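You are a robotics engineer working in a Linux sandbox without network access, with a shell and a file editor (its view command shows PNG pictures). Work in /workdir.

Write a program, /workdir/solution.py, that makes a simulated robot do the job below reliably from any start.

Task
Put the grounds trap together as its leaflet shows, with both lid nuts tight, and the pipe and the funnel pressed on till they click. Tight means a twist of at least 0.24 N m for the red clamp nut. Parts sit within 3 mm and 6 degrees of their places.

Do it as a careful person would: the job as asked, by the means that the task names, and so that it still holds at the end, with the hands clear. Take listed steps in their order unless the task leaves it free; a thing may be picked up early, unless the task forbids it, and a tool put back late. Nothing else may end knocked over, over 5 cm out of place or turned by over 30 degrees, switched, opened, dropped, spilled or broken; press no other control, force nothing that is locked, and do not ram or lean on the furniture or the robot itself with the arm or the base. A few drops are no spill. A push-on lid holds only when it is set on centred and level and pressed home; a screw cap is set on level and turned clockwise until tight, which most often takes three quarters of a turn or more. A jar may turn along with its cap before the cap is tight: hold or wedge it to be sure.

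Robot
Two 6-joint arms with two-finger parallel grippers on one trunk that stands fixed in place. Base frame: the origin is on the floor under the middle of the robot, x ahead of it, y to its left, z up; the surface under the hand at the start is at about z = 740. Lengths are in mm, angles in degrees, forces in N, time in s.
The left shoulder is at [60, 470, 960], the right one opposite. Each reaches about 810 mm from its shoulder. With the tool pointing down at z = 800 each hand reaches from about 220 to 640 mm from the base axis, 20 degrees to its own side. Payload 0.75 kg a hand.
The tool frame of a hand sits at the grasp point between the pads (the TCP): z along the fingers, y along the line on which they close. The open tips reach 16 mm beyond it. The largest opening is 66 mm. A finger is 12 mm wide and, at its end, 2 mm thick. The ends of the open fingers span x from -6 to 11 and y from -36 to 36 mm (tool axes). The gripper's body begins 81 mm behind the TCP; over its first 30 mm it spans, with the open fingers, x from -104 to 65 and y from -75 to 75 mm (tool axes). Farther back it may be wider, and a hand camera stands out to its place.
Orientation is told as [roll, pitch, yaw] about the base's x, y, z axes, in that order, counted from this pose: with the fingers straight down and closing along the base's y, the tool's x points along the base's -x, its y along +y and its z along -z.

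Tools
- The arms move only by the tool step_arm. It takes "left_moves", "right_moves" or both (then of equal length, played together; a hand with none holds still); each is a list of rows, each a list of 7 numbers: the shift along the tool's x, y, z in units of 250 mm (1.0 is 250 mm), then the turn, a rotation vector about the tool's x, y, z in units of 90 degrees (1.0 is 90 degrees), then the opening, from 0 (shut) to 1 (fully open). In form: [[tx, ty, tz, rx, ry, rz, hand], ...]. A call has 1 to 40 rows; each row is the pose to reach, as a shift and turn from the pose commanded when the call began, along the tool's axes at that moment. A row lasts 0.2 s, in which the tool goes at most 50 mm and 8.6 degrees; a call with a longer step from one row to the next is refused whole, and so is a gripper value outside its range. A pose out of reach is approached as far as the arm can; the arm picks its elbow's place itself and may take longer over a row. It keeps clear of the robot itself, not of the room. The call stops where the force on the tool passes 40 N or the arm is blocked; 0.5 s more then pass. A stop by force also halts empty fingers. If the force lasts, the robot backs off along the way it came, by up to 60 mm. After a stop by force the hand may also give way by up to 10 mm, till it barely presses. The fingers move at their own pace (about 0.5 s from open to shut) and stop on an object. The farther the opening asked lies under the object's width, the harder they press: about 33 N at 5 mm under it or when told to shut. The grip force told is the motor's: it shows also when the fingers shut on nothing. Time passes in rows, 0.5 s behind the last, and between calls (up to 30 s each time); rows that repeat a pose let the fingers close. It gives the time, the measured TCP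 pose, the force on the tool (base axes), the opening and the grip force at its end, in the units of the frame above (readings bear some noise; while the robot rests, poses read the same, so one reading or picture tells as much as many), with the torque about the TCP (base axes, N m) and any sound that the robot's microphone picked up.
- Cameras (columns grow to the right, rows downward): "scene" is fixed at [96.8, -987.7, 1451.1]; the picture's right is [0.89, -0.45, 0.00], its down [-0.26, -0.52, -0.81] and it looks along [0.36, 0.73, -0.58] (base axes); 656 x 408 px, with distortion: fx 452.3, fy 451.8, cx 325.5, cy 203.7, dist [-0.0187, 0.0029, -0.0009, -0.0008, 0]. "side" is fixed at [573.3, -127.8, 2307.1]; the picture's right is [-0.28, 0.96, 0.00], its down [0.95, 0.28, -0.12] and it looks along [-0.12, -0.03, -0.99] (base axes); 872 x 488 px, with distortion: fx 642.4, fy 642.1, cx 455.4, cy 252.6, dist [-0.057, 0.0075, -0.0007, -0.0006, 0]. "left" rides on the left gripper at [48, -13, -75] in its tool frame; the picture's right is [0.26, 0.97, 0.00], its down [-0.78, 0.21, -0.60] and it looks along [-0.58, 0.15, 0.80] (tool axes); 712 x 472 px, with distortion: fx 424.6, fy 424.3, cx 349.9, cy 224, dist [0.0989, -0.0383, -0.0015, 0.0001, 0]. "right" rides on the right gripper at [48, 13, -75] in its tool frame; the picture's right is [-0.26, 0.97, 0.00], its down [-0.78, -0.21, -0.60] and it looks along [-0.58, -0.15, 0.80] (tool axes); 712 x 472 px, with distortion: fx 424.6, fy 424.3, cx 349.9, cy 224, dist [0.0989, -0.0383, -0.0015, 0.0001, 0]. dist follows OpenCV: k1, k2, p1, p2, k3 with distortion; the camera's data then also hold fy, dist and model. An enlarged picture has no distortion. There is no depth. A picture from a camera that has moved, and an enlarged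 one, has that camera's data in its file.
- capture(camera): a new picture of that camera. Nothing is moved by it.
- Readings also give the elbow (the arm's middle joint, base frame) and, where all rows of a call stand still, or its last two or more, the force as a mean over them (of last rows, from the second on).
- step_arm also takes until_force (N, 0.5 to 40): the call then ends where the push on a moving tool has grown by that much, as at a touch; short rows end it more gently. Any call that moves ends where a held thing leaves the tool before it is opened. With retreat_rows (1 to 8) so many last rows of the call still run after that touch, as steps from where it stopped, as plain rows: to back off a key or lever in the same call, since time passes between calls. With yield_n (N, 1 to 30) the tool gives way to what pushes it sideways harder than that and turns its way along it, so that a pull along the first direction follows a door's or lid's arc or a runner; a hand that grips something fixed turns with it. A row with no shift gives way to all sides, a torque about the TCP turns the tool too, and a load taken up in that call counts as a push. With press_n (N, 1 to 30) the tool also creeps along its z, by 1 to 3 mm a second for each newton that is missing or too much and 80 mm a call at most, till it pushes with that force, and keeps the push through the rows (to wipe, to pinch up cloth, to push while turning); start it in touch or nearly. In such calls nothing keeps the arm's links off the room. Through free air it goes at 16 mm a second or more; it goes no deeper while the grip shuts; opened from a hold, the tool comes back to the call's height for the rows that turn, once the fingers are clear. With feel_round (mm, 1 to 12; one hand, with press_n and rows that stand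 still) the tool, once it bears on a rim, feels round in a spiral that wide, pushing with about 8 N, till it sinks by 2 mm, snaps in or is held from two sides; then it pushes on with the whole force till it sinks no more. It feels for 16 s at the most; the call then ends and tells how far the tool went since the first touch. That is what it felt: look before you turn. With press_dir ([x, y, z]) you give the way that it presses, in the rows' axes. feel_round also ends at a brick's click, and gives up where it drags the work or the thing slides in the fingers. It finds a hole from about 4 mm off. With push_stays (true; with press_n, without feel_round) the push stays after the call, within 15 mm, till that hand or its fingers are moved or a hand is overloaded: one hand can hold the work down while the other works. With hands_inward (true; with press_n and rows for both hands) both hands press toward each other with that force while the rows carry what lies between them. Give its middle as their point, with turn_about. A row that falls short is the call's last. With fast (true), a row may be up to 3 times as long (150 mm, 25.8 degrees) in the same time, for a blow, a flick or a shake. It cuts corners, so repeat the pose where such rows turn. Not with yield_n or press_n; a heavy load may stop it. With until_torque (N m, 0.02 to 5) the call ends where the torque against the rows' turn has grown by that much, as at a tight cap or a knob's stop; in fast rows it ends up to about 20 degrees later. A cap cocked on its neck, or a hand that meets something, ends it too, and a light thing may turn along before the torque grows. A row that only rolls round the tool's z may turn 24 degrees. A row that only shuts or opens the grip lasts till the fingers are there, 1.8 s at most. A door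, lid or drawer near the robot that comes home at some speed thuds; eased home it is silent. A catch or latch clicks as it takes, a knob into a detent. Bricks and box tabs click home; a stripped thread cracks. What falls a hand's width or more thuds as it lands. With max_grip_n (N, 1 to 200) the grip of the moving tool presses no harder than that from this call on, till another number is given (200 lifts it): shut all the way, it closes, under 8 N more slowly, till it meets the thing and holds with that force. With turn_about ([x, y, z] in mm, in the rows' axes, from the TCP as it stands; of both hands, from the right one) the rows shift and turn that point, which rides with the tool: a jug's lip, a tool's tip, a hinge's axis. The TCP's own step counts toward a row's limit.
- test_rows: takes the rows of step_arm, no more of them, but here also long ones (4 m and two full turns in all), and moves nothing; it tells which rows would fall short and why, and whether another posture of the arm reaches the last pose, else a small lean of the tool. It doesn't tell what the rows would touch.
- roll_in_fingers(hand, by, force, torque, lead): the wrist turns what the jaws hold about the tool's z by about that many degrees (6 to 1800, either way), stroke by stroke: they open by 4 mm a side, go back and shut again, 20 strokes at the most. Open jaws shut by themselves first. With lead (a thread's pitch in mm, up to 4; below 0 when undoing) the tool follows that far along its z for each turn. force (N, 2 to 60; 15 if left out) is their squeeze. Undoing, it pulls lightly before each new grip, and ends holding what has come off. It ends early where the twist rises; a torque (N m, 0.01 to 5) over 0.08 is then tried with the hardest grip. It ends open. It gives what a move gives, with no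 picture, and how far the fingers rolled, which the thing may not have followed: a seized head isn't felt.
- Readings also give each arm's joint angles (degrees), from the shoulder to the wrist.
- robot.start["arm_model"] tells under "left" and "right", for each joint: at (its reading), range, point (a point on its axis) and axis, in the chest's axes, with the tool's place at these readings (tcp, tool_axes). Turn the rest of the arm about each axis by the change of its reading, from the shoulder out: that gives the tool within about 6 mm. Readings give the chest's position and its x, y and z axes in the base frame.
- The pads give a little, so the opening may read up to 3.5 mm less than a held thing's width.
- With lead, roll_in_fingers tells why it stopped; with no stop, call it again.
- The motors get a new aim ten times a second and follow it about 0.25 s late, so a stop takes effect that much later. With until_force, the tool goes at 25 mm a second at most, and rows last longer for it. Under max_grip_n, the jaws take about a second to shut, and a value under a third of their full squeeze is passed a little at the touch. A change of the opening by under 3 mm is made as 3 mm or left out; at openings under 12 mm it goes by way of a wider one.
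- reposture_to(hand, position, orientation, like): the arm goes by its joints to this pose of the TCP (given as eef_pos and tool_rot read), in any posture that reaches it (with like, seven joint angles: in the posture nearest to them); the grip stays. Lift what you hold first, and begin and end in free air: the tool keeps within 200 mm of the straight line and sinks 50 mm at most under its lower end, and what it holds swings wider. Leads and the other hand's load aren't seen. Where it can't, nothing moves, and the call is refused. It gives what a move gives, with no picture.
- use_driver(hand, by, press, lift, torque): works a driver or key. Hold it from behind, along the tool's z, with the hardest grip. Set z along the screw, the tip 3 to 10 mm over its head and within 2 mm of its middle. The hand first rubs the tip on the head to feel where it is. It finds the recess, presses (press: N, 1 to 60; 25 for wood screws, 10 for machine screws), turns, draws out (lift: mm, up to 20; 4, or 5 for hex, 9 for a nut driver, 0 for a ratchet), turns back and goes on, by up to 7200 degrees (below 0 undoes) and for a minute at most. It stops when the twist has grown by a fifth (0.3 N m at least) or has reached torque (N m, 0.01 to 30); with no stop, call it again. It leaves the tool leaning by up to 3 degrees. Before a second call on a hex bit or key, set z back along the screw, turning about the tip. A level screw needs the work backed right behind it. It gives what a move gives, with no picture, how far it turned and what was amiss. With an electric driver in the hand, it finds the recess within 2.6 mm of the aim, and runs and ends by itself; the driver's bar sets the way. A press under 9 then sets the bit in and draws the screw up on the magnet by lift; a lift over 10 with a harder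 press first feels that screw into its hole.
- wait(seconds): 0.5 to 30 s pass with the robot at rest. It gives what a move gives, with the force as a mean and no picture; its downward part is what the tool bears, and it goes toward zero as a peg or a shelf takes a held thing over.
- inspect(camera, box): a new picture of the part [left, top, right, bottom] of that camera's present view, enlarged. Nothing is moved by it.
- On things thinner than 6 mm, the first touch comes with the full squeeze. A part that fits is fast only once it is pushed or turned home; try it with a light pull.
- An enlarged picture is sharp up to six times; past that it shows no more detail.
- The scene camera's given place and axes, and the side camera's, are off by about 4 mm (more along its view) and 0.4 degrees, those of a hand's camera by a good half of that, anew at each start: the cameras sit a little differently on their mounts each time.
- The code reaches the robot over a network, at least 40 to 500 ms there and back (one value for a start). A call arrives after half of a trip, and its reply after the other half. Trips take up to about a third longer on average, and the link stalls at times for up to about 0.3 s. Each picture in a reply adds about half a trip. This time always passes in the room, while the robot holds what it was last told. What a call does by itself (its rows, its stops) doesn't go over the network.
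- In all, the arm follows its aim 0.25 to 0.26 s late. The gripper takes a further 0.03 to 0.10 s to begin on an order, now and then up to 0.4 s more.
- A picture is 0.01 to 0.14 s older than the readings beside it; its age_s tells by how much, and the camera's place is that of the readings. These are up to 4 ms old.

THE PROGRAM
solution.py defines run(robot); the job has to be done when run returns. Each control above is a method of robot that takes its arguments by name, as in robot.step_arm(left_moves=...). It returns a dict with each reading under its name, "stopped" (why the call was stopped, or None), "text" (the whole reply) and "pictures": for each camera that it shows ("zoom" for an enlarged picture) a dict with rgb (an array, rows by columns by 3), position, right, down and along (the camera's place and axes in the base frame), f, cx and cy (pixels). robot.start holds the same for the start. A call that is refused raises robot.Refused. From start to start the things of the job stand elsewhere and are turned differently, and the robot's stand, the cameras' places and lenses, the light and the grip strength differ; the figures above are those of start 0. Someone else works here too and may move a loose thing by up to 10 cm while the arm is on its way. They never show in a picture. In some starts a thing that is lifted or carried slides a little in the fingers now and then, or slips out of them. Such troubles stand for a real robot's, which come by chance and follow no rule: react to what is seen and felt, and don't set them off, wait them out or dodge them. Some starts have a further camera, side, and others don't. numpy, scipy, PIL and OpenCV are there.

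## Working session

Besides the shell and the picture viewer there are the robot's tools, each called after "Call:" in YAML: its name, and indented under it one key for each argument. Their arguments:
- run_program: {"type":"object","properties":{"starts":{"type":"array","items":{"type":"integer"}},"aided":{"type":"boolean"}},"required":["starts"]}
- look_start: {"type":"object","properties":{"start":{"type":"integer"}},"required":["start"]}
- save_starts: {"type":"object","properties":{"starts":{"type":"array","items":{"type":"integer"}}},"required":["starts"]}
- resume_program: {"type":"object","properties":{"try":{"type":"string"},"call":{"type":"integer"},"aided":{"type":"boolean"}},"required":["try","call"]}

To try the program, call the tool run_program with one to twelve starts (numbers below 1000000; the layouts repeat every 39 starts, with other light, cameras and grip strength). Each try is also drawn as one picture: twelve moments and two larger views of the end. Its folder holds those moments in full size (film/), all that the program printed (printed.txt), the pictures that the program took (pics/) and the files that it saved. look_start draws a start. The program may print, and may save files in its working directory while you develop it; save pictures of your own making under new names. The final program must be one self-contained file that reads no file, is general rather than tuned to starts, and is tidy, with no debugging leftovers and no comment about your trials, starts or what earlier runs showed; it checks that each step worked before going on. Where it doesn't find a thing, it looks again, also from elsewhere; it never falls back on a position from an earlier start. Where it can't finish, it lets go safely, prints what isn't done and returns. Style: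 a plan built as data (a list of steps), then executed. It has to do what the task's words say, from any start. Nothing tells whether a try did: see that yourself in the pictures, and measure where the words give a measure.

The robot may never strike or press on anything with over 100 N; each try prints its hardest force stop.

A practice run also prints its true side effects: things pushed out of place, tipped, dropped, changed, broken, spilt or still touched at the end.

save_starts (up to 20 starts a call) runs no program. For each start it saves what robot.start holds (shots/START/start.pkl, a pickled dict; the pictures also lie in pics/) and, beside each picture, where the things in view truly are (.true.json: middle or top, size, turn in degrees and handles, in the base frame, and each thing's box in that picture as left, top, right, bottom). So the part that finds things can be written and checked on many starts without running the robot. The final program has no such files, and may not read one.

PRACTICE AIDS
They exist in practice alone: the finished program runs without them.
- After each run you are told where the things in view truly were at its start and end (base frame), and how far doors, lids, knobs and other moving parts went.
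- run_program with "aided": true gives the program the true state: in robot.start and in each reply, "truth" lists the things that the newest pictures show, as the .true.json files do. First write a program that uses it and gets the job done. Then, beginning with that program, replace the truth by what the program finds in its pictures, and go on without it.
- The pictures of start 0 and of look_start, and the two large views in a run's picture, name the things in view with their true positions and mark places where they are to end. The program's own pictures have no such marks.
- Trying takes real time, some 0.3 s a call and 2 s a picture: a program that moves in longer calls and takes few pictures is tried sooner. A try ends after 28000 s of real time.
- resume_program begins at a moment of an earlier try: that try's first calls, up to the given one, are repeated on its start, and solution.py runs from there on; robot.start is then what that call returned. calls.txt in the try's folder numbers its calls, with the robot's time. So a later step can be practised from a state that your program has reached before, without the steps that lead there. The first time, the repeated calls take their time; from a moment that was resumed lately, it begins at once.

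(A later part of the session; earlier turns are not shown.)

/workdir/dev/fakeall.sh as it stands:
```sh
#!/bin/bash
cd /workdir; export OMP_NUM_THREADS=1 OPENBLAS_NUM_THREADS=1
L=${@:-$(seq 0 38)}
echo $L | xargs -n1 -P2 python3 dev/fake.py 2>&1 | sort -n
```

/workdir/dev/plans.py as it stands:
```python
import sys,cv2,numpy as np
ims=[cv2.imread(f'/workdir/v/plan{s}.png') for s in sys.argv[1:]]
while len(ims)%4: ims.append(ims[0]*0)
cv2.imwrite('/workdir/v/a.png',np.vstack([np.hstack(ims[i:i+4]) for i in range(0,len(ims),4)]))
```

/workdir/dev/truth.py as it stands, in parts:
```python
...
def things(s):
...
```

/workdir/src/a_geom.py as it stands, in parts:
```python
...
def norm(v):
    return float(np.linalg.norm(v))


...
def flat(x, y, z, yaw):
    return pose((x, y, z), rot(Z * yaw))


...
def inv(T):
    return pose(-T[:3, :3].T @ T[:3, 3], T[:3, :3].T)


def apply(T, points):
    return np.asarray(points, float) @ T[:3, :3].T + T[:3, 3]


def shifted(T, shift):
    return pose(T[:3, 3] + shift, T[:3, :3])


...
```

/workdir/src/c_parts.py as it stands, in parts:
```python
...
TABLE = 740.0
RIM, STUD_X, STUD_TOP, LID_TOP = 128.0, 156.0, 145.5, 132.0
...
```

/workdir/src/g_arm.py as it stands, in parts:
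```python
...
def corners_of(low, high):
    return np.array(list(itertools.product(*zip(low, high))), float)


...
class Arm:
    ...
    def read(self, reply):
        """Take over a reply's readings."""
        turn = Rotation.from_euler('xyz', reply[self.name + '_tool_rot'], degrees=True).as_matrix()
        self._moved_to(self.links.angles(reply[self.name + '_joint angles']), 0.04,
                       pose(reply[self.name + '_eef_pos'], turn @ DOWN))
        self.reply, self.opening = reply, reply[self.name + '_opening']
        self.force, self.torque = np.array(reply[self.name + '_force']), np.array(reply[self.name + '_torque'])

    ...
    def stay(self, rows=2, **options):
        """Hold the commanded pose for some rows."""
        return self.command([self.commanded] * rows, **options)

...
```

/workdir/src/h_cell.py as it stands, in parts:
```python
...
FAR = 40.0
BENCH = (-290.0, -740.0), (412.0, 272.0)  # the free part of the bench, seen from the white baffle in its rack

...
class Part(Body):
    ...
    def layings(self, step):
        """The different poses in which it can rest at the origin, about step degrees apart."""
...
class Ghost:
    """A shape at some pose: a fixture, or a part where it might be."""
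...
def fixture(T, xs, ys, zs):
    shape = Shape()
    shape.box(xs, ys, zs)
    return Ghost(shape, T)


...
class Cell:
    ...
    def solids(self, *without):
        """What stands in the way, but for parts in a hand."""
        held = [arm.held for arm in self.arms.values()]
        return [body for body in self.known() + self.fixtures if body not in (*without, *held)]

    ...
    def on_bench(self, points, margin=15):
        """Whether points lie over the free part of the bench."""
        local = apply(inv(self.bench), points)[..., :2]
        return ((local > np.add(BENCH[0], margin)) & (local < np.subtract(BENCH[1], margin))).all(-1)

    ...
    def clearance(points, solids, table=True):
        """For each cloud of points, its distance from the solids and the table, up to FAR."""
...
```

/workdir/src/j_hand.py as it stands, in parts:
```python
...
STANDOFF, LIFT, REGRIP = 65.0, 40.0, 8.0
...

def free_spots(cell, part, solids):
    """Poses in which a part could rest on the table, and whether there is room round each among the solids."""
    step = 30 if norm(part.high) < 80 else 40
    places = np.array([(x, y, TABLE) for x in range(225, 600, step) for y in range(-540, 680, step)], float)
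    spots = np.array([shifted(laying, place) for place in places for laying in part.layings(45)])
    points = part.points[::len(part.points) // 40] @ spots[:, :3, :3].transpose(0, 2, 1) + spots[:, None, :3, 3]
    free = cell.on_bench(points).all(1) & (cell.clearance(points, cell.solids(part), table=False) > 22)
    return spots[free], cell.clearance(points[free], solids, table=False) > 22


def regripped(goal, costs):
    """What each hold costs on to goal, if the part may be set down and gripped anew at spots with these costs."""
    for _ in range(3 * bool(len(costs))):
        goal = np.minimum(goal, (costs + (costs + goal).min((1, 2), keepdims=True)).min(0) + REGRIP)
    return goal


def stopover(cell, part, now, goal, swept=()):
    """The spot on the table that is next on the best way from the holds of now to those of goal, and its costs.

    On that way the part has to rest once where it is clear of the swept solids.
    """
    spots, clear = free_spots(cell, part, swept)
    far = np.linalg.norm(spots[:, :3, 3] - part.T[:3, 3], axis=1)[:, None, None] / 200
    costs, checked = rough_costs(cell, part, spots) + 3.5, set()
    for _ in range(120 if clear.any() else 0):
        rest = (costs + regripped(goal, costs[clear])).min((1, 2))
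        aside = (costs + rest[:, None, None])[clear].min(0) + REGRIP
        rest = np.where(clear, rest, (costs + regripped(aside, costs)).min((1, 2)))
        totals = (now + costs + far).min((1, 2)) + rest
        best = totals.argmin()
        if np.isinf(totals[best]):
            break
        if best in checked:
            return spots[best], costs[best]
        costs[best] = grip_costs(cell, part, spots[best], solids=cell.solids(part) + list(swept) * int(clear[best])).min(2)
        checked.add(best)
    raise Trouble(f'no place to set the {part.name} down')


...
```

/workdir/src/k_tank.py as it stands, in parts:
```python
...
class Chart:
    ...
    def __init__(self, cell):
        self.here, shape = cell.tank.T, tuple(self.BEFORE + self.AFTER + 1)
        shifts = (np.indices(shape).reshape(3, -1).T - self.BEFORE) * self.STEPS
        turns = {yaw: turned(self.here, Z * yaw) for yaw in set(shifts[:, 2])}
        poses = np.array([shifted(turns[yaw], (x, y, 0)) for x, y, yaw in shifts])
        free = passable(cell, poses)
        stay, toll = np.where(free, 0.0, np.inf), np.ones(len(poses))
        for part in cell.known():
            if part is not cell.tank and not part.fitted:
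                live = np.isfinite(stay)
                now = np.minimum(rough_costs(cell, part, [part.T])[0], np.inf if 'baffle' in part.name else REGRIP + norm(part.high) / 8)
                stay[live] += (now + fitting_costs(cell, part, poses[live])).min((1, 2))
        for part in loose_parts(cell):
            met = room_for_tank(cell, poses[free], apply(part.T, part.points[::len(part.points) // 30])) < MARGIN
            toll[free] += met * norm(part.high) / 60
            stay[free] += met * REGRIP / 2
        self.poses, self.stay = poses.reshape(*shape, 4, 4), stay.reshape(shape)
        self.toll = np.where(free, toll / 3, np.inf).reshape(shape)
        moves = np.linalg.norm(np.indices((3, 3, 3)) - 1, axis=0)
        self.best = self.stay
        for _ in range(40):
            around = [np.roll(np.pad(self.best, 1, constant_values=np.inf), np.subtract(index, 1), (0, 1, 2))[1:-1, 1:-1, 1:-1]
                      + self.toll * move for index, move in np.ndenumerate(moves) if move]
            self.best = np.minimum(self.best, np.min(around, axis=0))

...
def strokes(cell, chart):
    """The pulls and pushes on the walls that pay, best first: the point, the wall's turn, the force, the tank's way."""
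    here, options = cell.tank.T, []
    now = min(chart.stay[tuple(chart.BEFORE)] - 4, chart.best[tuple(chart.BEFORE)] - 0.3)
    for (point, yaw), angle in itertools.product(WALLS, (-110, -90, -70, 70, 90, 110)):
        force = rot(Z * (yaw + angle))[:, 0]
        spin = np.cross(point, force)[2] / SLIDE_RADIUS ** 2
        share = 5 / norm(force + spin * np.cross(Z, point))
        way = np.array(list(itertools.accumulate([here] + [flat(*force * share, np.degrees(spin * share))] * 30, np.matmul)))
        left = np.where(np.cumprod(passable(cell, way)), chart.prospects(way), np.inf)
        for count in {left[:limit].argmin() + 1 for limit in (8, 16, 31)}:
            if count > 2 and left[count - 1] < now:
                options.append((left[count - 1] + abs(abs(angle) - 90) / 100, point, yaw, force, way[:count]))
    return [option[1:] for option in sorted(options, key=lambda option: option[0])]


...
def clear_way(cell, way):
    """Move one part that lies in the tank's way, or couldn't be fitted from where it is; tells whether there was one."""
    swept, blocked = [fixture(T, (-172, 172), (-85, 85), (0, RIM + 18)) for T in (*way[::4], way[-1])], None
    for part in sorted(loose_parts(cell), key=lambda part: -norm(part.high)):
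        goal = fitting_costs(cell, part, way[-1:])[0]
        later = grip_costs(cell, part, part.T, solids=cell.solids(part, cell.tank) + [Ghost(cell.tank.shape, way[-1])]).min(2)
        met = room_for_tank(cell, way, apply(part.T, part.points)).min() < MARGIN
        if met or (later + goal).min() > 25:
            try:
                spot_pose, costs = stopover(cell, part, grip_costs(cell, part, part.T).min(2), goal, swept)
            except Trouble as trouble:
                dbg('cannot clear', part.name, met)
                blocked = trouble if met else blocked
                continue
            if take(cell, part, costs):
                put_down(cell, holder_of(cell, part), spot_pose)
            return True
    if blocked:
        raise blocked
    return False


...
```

View /workdir/v/a.png

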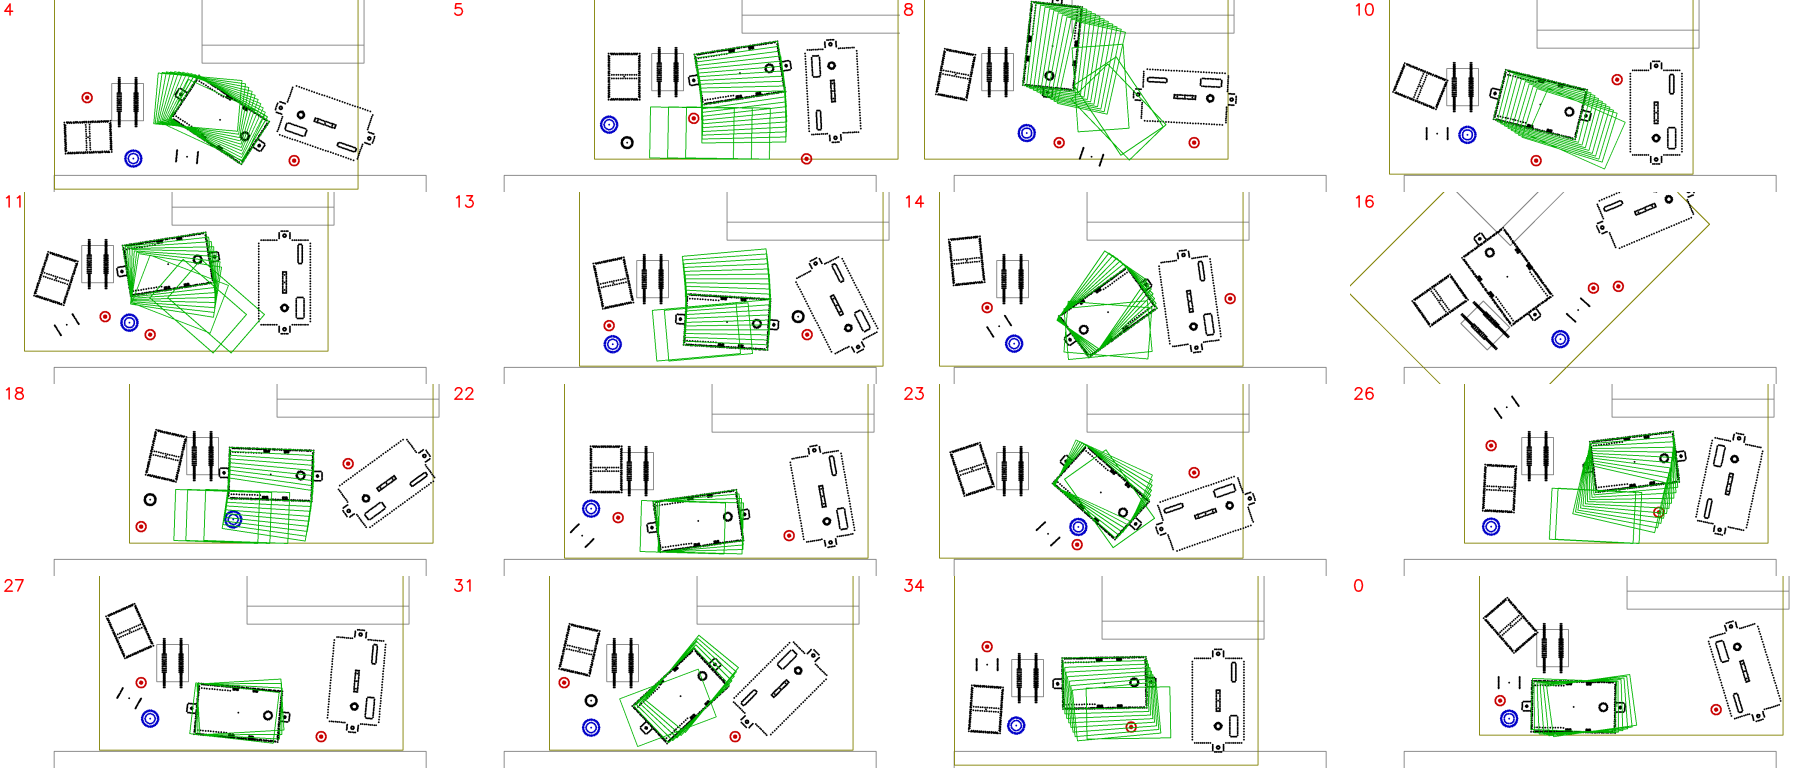

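Call:
run_program:
  starts: [9]
  aided: true

```text
start 9: the program ran to its end; ended at 379 s after 105 calls; force stops 0; side effects: none; picture: runs/024_start9/film.png
truly, at the start (base frame, mm): grounds trap tank middle [456.0, 85.0, 813.0], turned 82.0 degrees; white baffle middle [470.0, 297.0, 811.0], turned -90.0 degrees; orange baffle middle [470.0, 353.0, 811.0], turned -90.0 degrees; strainer basket middle [343.0, 469.0, 780.0], turned 130.0 degrees; trap lid middle [381.0, -326.0, 758.0], turned 86.0 degrees; white standpipe middle [336.0, 333.0, 759.0], turned 157.0 degrees; red clamp nut middle [285.0, 101.0, 748.0], turned 2.0 degrees; red clamp nut middle [307.0, -56.0, 748.0], turned -138.0 degrees; blue inlet funnel middle [260.0, 222.0, 765.0], turned 15.0 degrees; trap leaflet middle [746.0, -148.0, 873.0], turned -90.0 degrees
truly, at the end (base frame, mm): grounds trap tank middle [328.0, 71.0, 813.0], turned 60.0 degrees; white baffle middle [470.0, 297.0, 811.0], turned -90.0 degrees; orange baffle middle [470.0, 355.0, 811.0], turned -90.0 degrees; strainer basket middle [343.0, 469.0, 780.0], turned 130.0 degrees; trap lid middle [381.0, -326.0, 758.0], turned 86.0 degrees; white standpipe middle [353.0, 328.0, 760.0], turned -18.0 degrees; red clamp nut middle [286.0, 330.0, 748.0], turned -145.0 degrees; red clamp nut middle [251.0, -183.0, 748.0], turned 12.0 degrees; blue inlet funnel middle [258.0, 266.0, 765.0], turned 30.0 degrees; fuse carton middle [340.0, -560.0, 749.0], turned -6.0 degrees
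no place to set the standpipe down
no place to set the standpipe down
no place to set the standpipe down
no place to set the standpipe down
no place to set the standpipe down
no place to set the standpipe down
Not done: press the standpipe on; slide the white baffle in; slide the orange baffle in; set the basket in; put the lid on; tighten the first nut; tighten the second nut; press the funnel on
```

```bash
cd /workdir; cat runs/024*/dbg.txt | cut -c1-220
```

```text
[0] == checkpoint step (<function find_tank at 0x7f8d1b1b2fc0>, None) t=0 pics 0
[6]   try tank [456.  84.] 84 match 0.65 seen 2685
[6]   try tank [462. 114.] -97 match 0.40 seen 2813
[6]   try tank [468. 150.] -90 match 0.00 seen 3201
[6]   try tank [450.  72.] -86 match 0.00 seen 2858
[6]   try tank [460.9  85.6] 83 match 0.65 seen 2684
[6]   try tank [460.9  85.6] -97 match 0.40 seen 2822
[6] == checkpoint step (<function calibrate at 0x7f8d1b1b3060>, None) t=25 pics 1
[9] look 0.4s tank 0.68(2669) d3.0/0.5
[12] look 0.3s tank 0.61(2433) d3.2/0.1
[15] look 0.3s tank 0.58(2347) d0.9/0.1
[20] look 0.4s tank 0.67(2284) d1.9/0.1
[23] look 0.4s tank 0.61(2854) d1.7/0.2
[26] look 0.3s tank 0.61(3023) d0.5/0.1
[26] == checkpoint step (<function find_parts at 0x7f8d1b1b3100>, None) t=125 pics 7
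[30]   try lid [252.  18.] -97 match 0.00 seen 932
[30]   try lid [252.  66.] -97 match 0.00 seen 1539
[30]   try lid [528. 330.] -9 match 0.00 seen 1208
[30]   try lid [288. 108.] 80 match 0.00 seen 1021
[30]   try first nut [308.1 -52.3] 0 match 0.66 seen 210
[31]   try first nut [309.7 -52.7] 0 match 0.55 seen 201
[31]   try standpipe [471. 268.] 0 match 0.48 seen 176
[31]   try standpipe [572. 233.] -90 match 0.00 seen 37
[31]   try standpipe [332. -24.] 0 match 0.00 seen 254
[31]   try standpipe [691.1  -6.2] -105 match 0.43 seen 442
[33]   try lid [510. 342.] 4 match 0.00 seen 1785
[33]   try lid [486. 378.] 4 match 0.00 seen 1814
[33]   try lid [330. 486.] 135 match 0.00 seen 1385
[33]   try lid [528. 342.] 0 match 0.00 seen 1804
[33]   try basket [337.  470.1] 136 match 0.71 seen 1195
[33]   try basket [397.  452.1] 30 match 0.00 seen 1327
[33]   try basket [349.  506.1] 45 match 0.41 seen 1132
[33]   try basket [403.  488.1] 105 match 0.00 seen 1341
[34]   try basket [340.3 471.7] 131 match 0.69 seen 1191
[34]   try orange baffle [472.4 364.6] 86 match 0.70 seen 472
[34]   try orange baffle [478.4 316.6] 78 match 0.00 seen 605
[34]   try orange baffle [508.4 388.6] 26 match 0.00 seen 520
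[34]   try orange baffle [478.4 382.6] 17 match 0.00 seen 490
[35]   try orange baffle [468.4 354.7] 91 match 0.77 seen 461
[36]   try white baffle [469.3 299.3] 91 match 0.67 seen 681
[36]   try white baffle [467.8 411.2] 91 match 0.00 seen 377
[36]   try standpipe [392.7 457.3] 135 match 0.00 seen 197
[36]   try standpipe [349.5 366.3] -120 match 0.51 seen 368
[36]   try standpipe [349.3 441.3] 45 match 0.00 seen 142
[36]   try standpipe [397.5 463.7] 120 match 0.00 seen 248
[39]   try lid [ 384. -324.] 88 match 0.88 seen 1794
[39]   try lid [ 330. -264.] 179 match 0.00 seen 1971
[39]   try lid [ 384. -234.] 91 match 0.00 seen 1357
[39]   try lid [ 558. -336.] -93 match 0.00 seen 1810
[39]   try lid [ 384.4 -322.2] 86 match 0.88 seen 1794
[39]   try lid [ 384.4 -322.2] -94 match 0.64 seen 1813
[39]   try standpipe [ 650.2 -207.1] 15 match 0.00 seen 518
[39]   try standpipe [ 692.9 -182.2] -75 match 0.58 seen 226
[39]   try standpipe [ 664.2 -207.1] 15 match 0.00 seen 489
[39]   try standpipe [ 289. -474.] 0 match 0.00 seen 326
[40]   try standpipe [ 705.6 -177.9] 75 match 0.53 seen 215
[43]   try funnel [258.6 224.9] 0 match 0.88 seen 338
[44]   try funnel [258.6 225.5] 0 match 0.97 seen 337
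[44]   try second nut [285.4 107.8] 0 match 0.67 seen 180
[45]   try second nut [284.9 104.1] -0 match 0.63 seen 177
[45] == checkpoint step (<function bring_tank at 0x7f8d1b1b2f20>, None) t=206 pics 18
[45] chart [455.5  89.7] 83 stay 90.7 best 58.3 goal [335.5  69.7] 63 (array([337.1,  80.2]), '66')
[45] cannot clear standpipe False
[48] look 0.3s funnel 0.96(367) d0.5/0.0
[52] grasp funnel left 0 11 miss [-0.2  0.3  1.2 -0.  -0.   0.1] open 55.0 cost 4.1
[56] put down True [ 0.1  0.6  0.1 -0.3 -0.1 -0.1] F [ 0.4 -0.9  3.9]
[60] cannot clear standpipe False
[63] look 0.3s first  0.65(164) d0.2/0.0
[67] grasp first nut right 0 12 miss [-0.  -0.1  0.6  0.1 -0.2 -0.1] open 31.9 cost 7.9
[72] put down True [ 0.4  0.5  0.1  0.   0.  -0.1] F [1.1 0.6 3.4]
[76] cannot clear standpipe False
[78] look 0.3s second 0.64(166) d0.4/0.0
[82] grasp second nut left 0 14 miss [-0.   0.8  0.3 -0.2  0.2 -0. ] open 32.8 cost 7.0
[87] put down True [-1.3  1.1  0.3  0.2  0.4  0.1] F [1.  0.2 3.1]
[91] cannot clear standpipe False
[94] look 0.2s tank 0.59(851) d0.2/0.1
[99] slid left [-75.  84. 112.] [-0.3  0.9  0. ] 28 miss [-8.5  1.5 -6.4  1.1  0.6 -2.1] F [13.8 -0.6  0.2] 3.5
[105] look 0.5s tank 0.65(2946) d7.3/5.2
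[105] chart [328.7  75.3] 61 stay 45.9 best 45.9 goal [328.7  95.3] 61 None
[105] == checkpoint step (<function press_on at 0x7f8d1b1b3600>, 'standpipe') t=378 pics 23
[105] TROUBLE no place to set the standpipe down
[105] TROUBLE no place to set the standpipe down
[105] TROUBLE no place to set the standpipe down
[105] TROUBLE no place to set the standpipe down
[105] TROUBLE no place to set the standpipe down
[105] TROUBLE no place to set the standpipe down
[105] END t=378 pics 23 cpu 78
```

View /workdir/runs/024_start9/film.png

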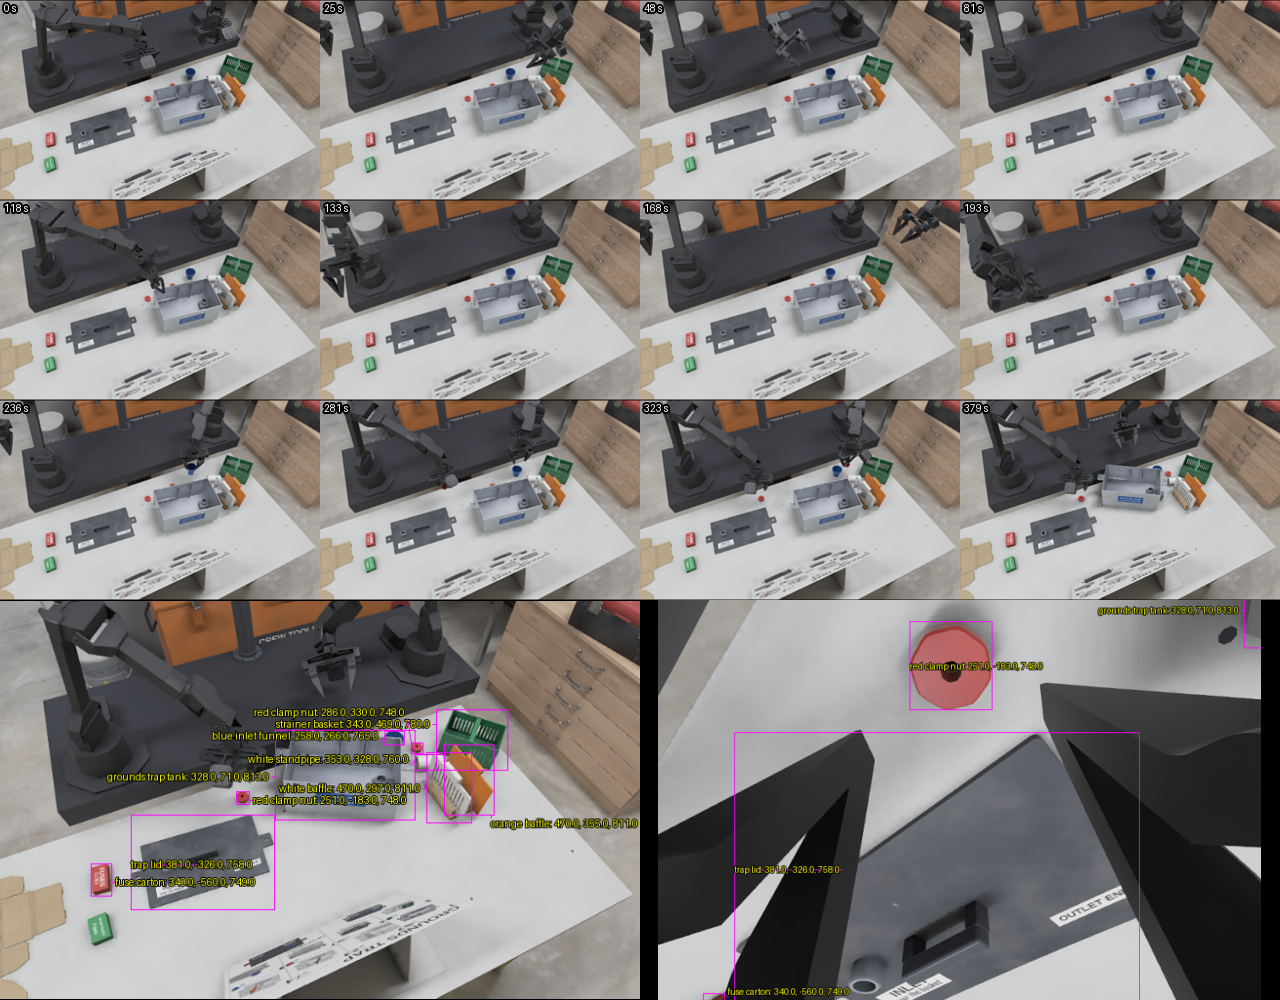

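```bash
cd /workdir
cat > /tmp/t.py <<'E'
import sys; sys.argv=['x']
exec(open('/workdir/dev/fake.py').read().split("if _name==")[0])
import collections
ext=collections.defaultdict(list)
for s in range(39):
    th=things(s); w,o=np.array(th['white']['centre']),np.array(th['orange']['centre']); ac=o-w
    B=inv(flat(*w[:2],TABLE,np.degrees(np.arctan2(-ac[0],ac[1]))))
    for k,t in th.items():
        if 'size' not in t: continue
        c=apply(B@flat(*t['centre'],t.get('yaw',0)),corners_of(-np.array(t['size'])/2,np.array(t['size'])/2))
        if abs(t['centre'][2]-800)<120: ext[k if k in 'tank white orange basket lid pipe nut0 nut1 funnel trap leaflet' else 'other'].append(np.r_[c.min(0),c.max(0),s])
for k,v in ext.items():
    v=np.array(v); print(k,len(v),v.min(0)[:3].round(),v.max(0)[3:6].round())
print(np.array(ext['trap leaflet']).round().astype(int)[:,[0,1,4,6]].tolist())
v=np.array(ext['other']); print(v[np.argsort(-v[:,4])[:12]].round())
print(things(16)['lid'])
E
python3 /tmp/t.py
```

```text
tank 39 [-162. -475.    0.] [293. -25. 146.]
white 39 [-81.  -7.  12.] [ 81.   7. 130.]
orange 39 [-81.  49.  12.] [ 81.  64. 130.]
basket 39 [-236.  -10.    0.] [230. 262.  80.]
lid 39 [-285. -820.    0.] [ 118. -351.   36.]
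pipe 39 [-307. -319.  -16.] [190. 208.  54.]
nut0 39 [-310. -499.    0.] [35. 52. 16.]
nut1 39 [-303. -503.    0.] [115.  -2.  16.]
funnel 39 [-266. -468.    0.] [-97. 220.  50.]
other 1 [-165. -878.    0.] [ -95. -836.   18.]
trap leaflet 12 [  46. -779.    0.] [ 386. -171.  266.]
[[46, -755, -329, 8], [180, -655, -235, 9], [119, -739, -313, 12], [136, -779, -347, 15], [113, -603, -171, 18], [138, -601, -175, 23], [107, -759, -311, 25], [136, -772, -342, 29], [146, -748, -324, 30], [163, -679, -249, 34], [153, -744, -320, 35], [150, -730, -292, 38]]
[[-165. -878.    0.  -95. -836.   18.    5.]]
{'name': 'trap lid', 'centre': [703.0, -184.0, 758.0], 'size': [342.0, 172.0, 36.0], 'yaw': 113.0, 'tilt': 0, 'foot_top_z': [740.0, 776.0], 'box': [246, 231, 481, 372]}
```

```bash
cd /workdir; python3 - <<'E'
s=open('src/j_hand.py').read()
a=s.index('def free_spots'); b=s.index('def regripped')
s=s[:a]+'''def free_spots(cell, part, solids):
    """Poses in which a part could rest on the table, and whether each is also clear of some more solids."""
    step = 25 if norm(part.high) < 60 else 35
    places = np.array([(x, y, TABLE) for x in range(225, 640, step) for y in range(-640, 720, step)], float)
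    places = places[cell.on_bench(places)]
    spots = np.array([shifted(laying, place) for place in places for laying in part.layings(45 if part.high[0] < 100 else 20)])
    points = part.points[::len(part.points) // 40] @ spots[:, :3, :3].transpose(0, 2, 1) + spots[:, None, :3, 3]
    free = cell.on_bench(points, 12).all(1) & (cell.clearance(points, cell.solids(part), table=False) > 20)
    return spots[free], cell.clearance(points[free], solids, table=False) > 24


'''+s[b:]
s=s.replace("def stopover(cell, part, now, goal, swept=()):","def stopover(cell, part, now, goal, way=()):")
s=s.replace("""    On that way the part has to rest once where it is clear of the swept solids.
    \"\"\"
    spots, clear = free_spots(cell, part, swept)""","""    If the tank is to slide along a way, the part has to rest once where it is clear of that.
    \"\"\"
    slid = [Ghost(cell.tank.shape, T) for T in way[-1:]]
    spots, clear = free_spots(cell, part, [fixture(T, (-145, 145), (-85, 85), (0, RIM)) for T in way[::2]]
                              + [fixture(T, (-172, 172), (-18, 18), (0, RIM)) for T in way[::2]] + slid)""")
s=s.replace("cell.solids(part) + list(swept) * int(clear[best])","cell.solids(part) + slid * int(clear[best])")
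s=s.replace("range(120 if clear","range(200 if clear")
open('src/j_hand.py','w').write(s)
s=open('src/k_tank.py').read()
s=s.replace("swept, blocked = [fixture(T, (-172, 172), (-85, 85), (0, RIM + 18)) for T in (*way[::4], way[-1])], None","blocked = None")
s=s.replace("goal, swept)","goal, way)")
s=s.replace("(-110, -90, -70, 70, 90, 110)","[side * angle for side in (-1, 1) for angle in range(45, 136, 15)]")
s=s.replace("REGRIP + norm(part.high) / 8)","REGRIP + norm(part.high) / 3)")
s=s.replace("""            toll[free] += met * norm(part.high) / 60
            stay[free] += met * REGRIP / 2""","""            toll[free] += met * (norm(part.high) / 60) ** 2
            stay[free] += met * (3 + (norm(part.high) / 40) ** 2)""")
open('src/k_tank.py','w').write(s)
s=open('src/h_cell.py').read()
s=s.replace("BENCH = (-290.0, -740.0)","BENCH = (-290.0, -800.0)")
open('src/h_cell.py','w').write(s)
E
dev/fakeall.sh 4 5 8 10 11 13 14 18 22 23 26 27 31 34; python3 dev/plans.py 4 5 8 10 11 13 14 18 22 23 26 27 31 34
```

```text
4 ok calls 193 pics 53 takes 11 (clear 2) slides 1 arms 16 take cpu 45 [379.  70.] -116 maxcost 21
5 FAIL bring the tank within reach: the tank cannot be brought within reach calls 238 pics 23 takes 17 (clear -1) slides 3 arms 65 watch cpu 34 [325. -45.] -92 maxcost 13
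8 FAIL bring the tank within reach: the tank cannot be brought within reach calls 1573 pics 132 takes 130 (clear -1) slides 1 arms 99  cpu 119 [507. 191.] -173 maxcost 15
10 ok calls 210 pics 56 takes 12 (clear 4) slides 2 arms 17 take cpu 57 [366.  90.] -117 maxcost 18
11 ok calls 353 pics 68 takes 24 (clear 16) slides 2 arms 15 watch cpu 54 [381. 109.] -129 maxcost 17
13 FAIL bring the tank within reach: the tank cannot be brought within reach calls 50 pics 5 takes 3 (clear -1) slides 1 arms 99  cpu 17 [ 327. -123.] -93 maxcost 17
14 ok calls 361 pics 71 takes 25 (clear 17) slides 3 arms 17 take cpu 82 [337. 117.] -120 maxcost 18
18 ok calls 217 pics 58 takes 12 (clear 4) slides 3 arms 9 line_up cpu 47 [326.   4.] -89 maxcost 15
22 ok calls 231 pics 59 takes 13 (clear 5) slides 3 arms 21 watch cpu 60 [309. -40.] -103 maxcost 19
23 FAIL put the lid on: no place to set the lid down calls 108 pics 30 takes 6 (clear 2) slides 1 arms 17 watch cpu 30 [416. 127.] -123 maxcost 21
26 ok calls 194 pics 55 takes 11 (clear 3) slides 2 arms 34 take cpu 33 [324. -18.] -93 maxcost 17
27 FAIL bring the tank within reach: no clear way for the right arm calls 55 pics 6 takes 3 (clear -1) slides 2 arms -6 slide cpu 20 [298.  -5.] -90 maxcost 6
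31 FAIL bring the tank within reach: the tank cannot be brought within reach calls 83 pics 9 takes 5 (clear -1) slides 2 arms 99  cpu 33 [374. -16.] 34 maxcost 7
34 FAIL put the lid on: no clear way for the right arm calls 144 pics 33 takes 9 (clear 4) slides 1 arms 22 watch cpu 18 [301.  58.] -90 maxcost 18
```

```bash
cd /workdir; export OMP_NUM_THREADS=1 OPENBLAS_NUM_THREADS=1; f(){ timeout 100 python3 -u dev/fake.py $1 v 2>&1 | grep -v 'lined up\|put down\|lowered\|set in\|pushed\|\~\~\|\^\^' | sed 's/miss \[[^]]*\]//' | cut -c1-170 | head -$2; }; (f 5 30 > /tmp/a; f 13 14 >> /tmp/a; f 27 30 >>/tmp/a) & (f 31 20; f 11 22; f 34 40) > /tmp/b; wait; cat /tmp/a /tmp/b;  python3 dev/plans.py 5 8 13 23 27 31 34 11
```

```text
bring the tank within reach 0s
    chart [ 517. -166.] -81 stay inf best 102.9 goal [317.  -6.] -91 (array([ 370.7 , -178.56]), '-89')
    grasp basket left 0 0  open 11 cost 2.8
    grasp basket left 0 0  open 11 cost 2.7
    grasp basket left 0 0  open 11 cost 2.7
    grasp basket left 0 0  open 11 cost 2.7
    grasp basket left 0 0  open 11 cost 2.7
    grasp basket left 0 0  open 11 cost 2.7
    grasp basket left 0 0  open 11 cost 2.7
    grasp basket left 0 0  open 11 cost 2.7
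    grasp basket left 0 0  open 11 cost 2.7
    grasp basket left 0 0  open 11 cost 2.7
    grasp basket left 0 0  open 11 cost 2.7
    grasp basket left 0 0  open 11 cost 2.7
    grasp basket left 0 0  open 11 cost 2.7
    grasp basket left 0 0  open 11 cost 2.7
    chart [ 517. -166.] -81 stay inf best 95.5 goal [317. -26.] -91 (array([ 370.7 , -178.56]), '-89')
    grasp standpipe right 14 1  open 38 cost 12.8
    grasp funnel right 0 4  open 55 cost 2.9
    grasp second nut left 0 1  open 32 cost 8.2
    slid right [ 17. -84. 112.] [ 0. -1.  0.] 31  F [-0.3 -0.6 -0.5] -1.0
    chart [ 370.7  -178.56] -89 stay inf best 51.2 goal [310.7  -18.56] -89 (array([ 329.71, -118.59]), '-81')
    slid right [-139.  -42.  112.] [-0.87 -0.5   0.  ] 17  F [-0.3 -0.6 -0.5] -1.0
    chart [ 329.71 -118.59] -81 stay inf best 49.6 goal [309.71 -18.59] -91 (array([324.88, -45.39]), '-92')
    slid left [-139.  -42.  112.] [-1.  0.  0.] 18  F [-0.9 -0.1  0.5] -1.0
    chart [324.88 -45.39] -92 stay inf best 49.4 goal [324.88 -25.39] -92 None
Traceback (most recent call last):
  File "/workdir/dev/fake.py", line 66, in <module>
    globals()[row[1].__name__](cell,*[cell.parts[row[2]]] if row[2] else [])
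  File "/workdir/src/k_tank.py", line 174, in bring_tank
bring the tank within reach 0s
    chart [ 474. -121.] -85 stay inf best 70.3 goal [294. -21.] -85 (array([ 327.18, -123.32]), '-93')
    grasp standpipe right 14 23  open 38 cost 17.1
    grasp first nut left 0 8  open 32 cost 8.3
    grasp second nut right 0 13  open 32 cost 5.6
    slid right [ 17. -84. 112.] [ 0. -1.  0.] 31  F [-0.5 -0.3 -1.6] -1.0
    chart [ 327.18 -123.32] -93 stay inf best inf goal [ 307.18 -143.32] -103 None
Traceback (most recent call last):
  File "/workdir/dev/fake.py", line 66, in <module>
    globals()[row[1].__name__](cell,*[cell.parts[row[2]]] if row[2] else [])
  File "/workdir/src/k_tank.py", line 174, in bring_tank
    raise Trouble('the tank cannot be brought within reach')
sol.Trouble: the tank cannot be brought within reach
13 FAIL bring the tank within reach: the tank cannot be brought within reach calls 50 pics 5 takes 3 (clear -1) slides 1 arms 99  cpu 12 [ 327. -123.] -93 maxcost 17
bring the tank within reach 0s
    chart [466. -63.] -91 stay inf best 57.8 goal [366.  -3.] -131 (array([336.37,  -0.93]), '-80')
    grasp funnel left 0 12  open 55 cost 4.5
    grasp first nut right 0 17  open 32 cost 5.9
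    grasp second nut left 0 19  open 32 cost 5.3
    slid left [-75. -84. 112.] [-0.5  -0.87  0.  ] 31  F [0.5 0.3 0.1] -1.0
    chart [336.37  -0.93] -80 stay 51.2 best 41.5 goal [296.37  19.07] -90 (array([298.26,  -4.58]), '-90')
    slid right [ 80. -84. 112.] [ 0. -1.  0.] 12  F [ 0.   0.4 -0.5] -1.0
Traceback (most recent call last):
  File "/workdir/dev/fake.py", line 66, in <module>
    globals()[row[1].__name__](cell,*[cell.parts[row[2]]] if row[2] else [])
  File "/workdir/src/k_tank.py", line 173, in bring_tank
    slide(cell, *stroke)
  File "/workdir/dev/fake.py", line 44, in slide
    N['slide']+=1; return _slide(*a)
  File "/workdir/src/k_tank.py", line 153, in slide
    cell.watch(arm, [tank])
  File "/workdir/src/h_cell.py", line 313, in watch
    self.park(arm)
  File "/workdir/src/h_cell.py", line 228, in park
    self.travel(arm, arm.parked)
  File "/workdir/src/h_cell.py", line 221, in travel
    raise Trouble(f'no clear way for the {arm.name} arm')
sol.Trouble: no clear way for the right arm
27 FAIL bring the tank within reach: no clear way for the right arm calls 55 pics 6 takes 3 (clear -1) slides 2 arms -6 slide cpu 18 [298.  -5.] -90 maxcost 6
bring the tank within reach 0s
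    chart [520.  52.] 0 stay inf best 74.2 goal [360.  -8.] 40 (array([412.03, -30.55]), '15')
    grasp standpipe left 8 12  open 38 cost 4.7
    grasp first nut left 0 9  open 32 cost 6.9
    grasp second nut right 0 3  open 32 cost 4.1
    slid right [-139.  -42.  112.] [-0.87 -0.5   0.  ] 31  F [-1.2 -0.3  0.2] -1.0
    chart [412.03 -30.55] 15 stay inf best 51.2 goal [292.03  29.45] 85 (array([373.66, -15.9 ]), '34')
    grasp lid right 0 0  open 12 cost 2.6
    grasp first nut left 0 0  open 32 cost 7.2
    slid left [105.  84. 112.] [-0.71  0.71  0.  ] 18  F [ 0.7 -0.3 -0.3] -1.0
    chart [373.66 -15.9 ] 34 stay inf best 45.6 goal [293.66  64.1 ] 94 None
Traceback (most recent call last):
  File "/workdir/dev/fake.py", line 66, in <module>
    globals()[row[1].__name__](cell,*[cell.parts[row[2]]] if row[2] else [])
  File "/workdir/src/k_tank.py", line 174, in bring_tank
    raise Trouble('the tank cannot be brought within reach')
sol.Trouble: the tank cannot be brought within reach
31 FAIL bring the tank within reach: the tank cannot be brought within reach calls 83 pics 9 takes 5 (clear -1) slides 2 arms 99  cpu 32 [374. -16.] 34 maxcost 7
bring the tank within reach 0s
    chart [520. 240.] -81 stay inf best 83.2 goal [380.  80.] -131 (array([434.45, 166.49]), '-109')
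    grasp lid right 0 0  open 12 cost 3.1
    grasp lid right 0 0  open 12 cost 2.8
    grasp lid right 0 0  open 12 cost 2.8
    grasp lid right 0 0  open 12 cost 2.8
    grasp lid right 0 0  open 12 cost 2.8
    grasp lid right 0 0  open 12 cost 2.8
    grasp lid right 0 0  open 12 cost 2.8
    grasp lid right 0 0  open 12 cost 2.8
    grasp lid right 0 0  open 12 cost 2.8
    grasp lid right 0 0  open 12 cost 2.8
    grasp lid right 0 0  open 12 cost 2.8
    grasp lid right 0 0  open 12 cost 2.8
    grasp lid right 0 0  open 12 cost 2.8
    grasp lid right 0 0  open 12 cost 2.8
    chart [520. 240.] -81 stay inf best 51.6 goal [380. 100.] -131 (array([434.45, 166.49]), '-109')
    grasp first nut left 0 23  open 32 cost 5.5
    grasp second nut left 0 0  open 32 cost 5.3
    slid left [ 17.  84. 112.] [ 0.71 -0.71  0.  ] 31  F [-0.1 -0.5  0.1] -1.0
    chart [434.45 166.49] -109 stay 110.1 best 45.0 goal [374.45 106.49] -129 (array([380.58, 109.45]), '-129')
    slid left [139.  42. 112.] [ 0.97 -0.26  0.  ] 24  F [-0.1 -0.5  0.1] -1.0
bring the tank within reach 0s
    chart [404. 119.] -89 stay 110.7 best 45.8 goal [324.  59.] -109 (array([300.58,  58.3 ]), '-90')
    grasp lid right 0 0  open 12 cost 2.6
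    grasp standpipe left 16 23  open 38 cost 9.5
    grasp first nut left 0 7  open 32 cost 8.9
    grasp second nut right 0 0  open 32 cost 11.1
    slid left [-45.  84. 112.] [ 0.5  -0.87  0.  ] 25  F [0.1 0.7 0. ] -1.0
    chart [300.58  58.3 ] -90 stay 38.1 best 37.8 goal [280.58  58.3 ] -90 None
press the standpipe on 10s
    grasp standpipe left 3 23  open 38 cost 17.9
slide the white baffle in 12s
    grasp white baffle left 0 0  open 11 cost 3.8
slide the orange baffle in 13s
    grasp orange baffle left 0 0  open 11 cost 8.0
set the basket in 14s
    grasp basket left 0 0  open 11 cost 2.8
put the lid on 15s
    grasp lid right 2 0  open 12 cost 7.3
Traceback (most recent call last):
  File "/workdir/dev/fake.py", line 66, in <module>
    globals()[row[1].__name__](cell,*[cell.parts[row[2]]] if row[2] else [])
  File "/workdir/src/m_steps.py", line 112, in set_in
    arm, _ = seat_part(cell, part, 3.5)
  File "/workdir/src/m_steps.py", line 97, in seat_part
    at = approach(cell, arm)
  File "/workdir/src/m_steps.py", line 45, in approach
    cell.travel(arm, arm.joints_for(at(max(part.entry, RIM - part.seats[0][2, 3]) + 22))[0])
  File "/workdir/src/h_cell.py", line 221, in travel
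    raise Trouble(f'no clear way for the {arm.name} arm')
sol.Trouble: no clear way for the right arm
34 FAIL put the lid on: no clear way for the right arm calls 144 pics 33 takes 9 (clear 4) slides 1 arms 22 watch cpu 15 [301.  58.] -90 maxcost 18grep: warning: stray \ before ~
grep: warning: stray \ before ~
grep: warning: stray \ before ~
grep: warning: stray \ before ~
grep: warning: stray \ before ~
grep: warning: stray \ before ~
grep: warning: stray \ before ~
grep: warning: stray \ before ~
grep: warning: stray \ before ~
grep: warning: stray \ before ~
grep: warning: stray \ before ~
grep: warning: stray \ before ~
```

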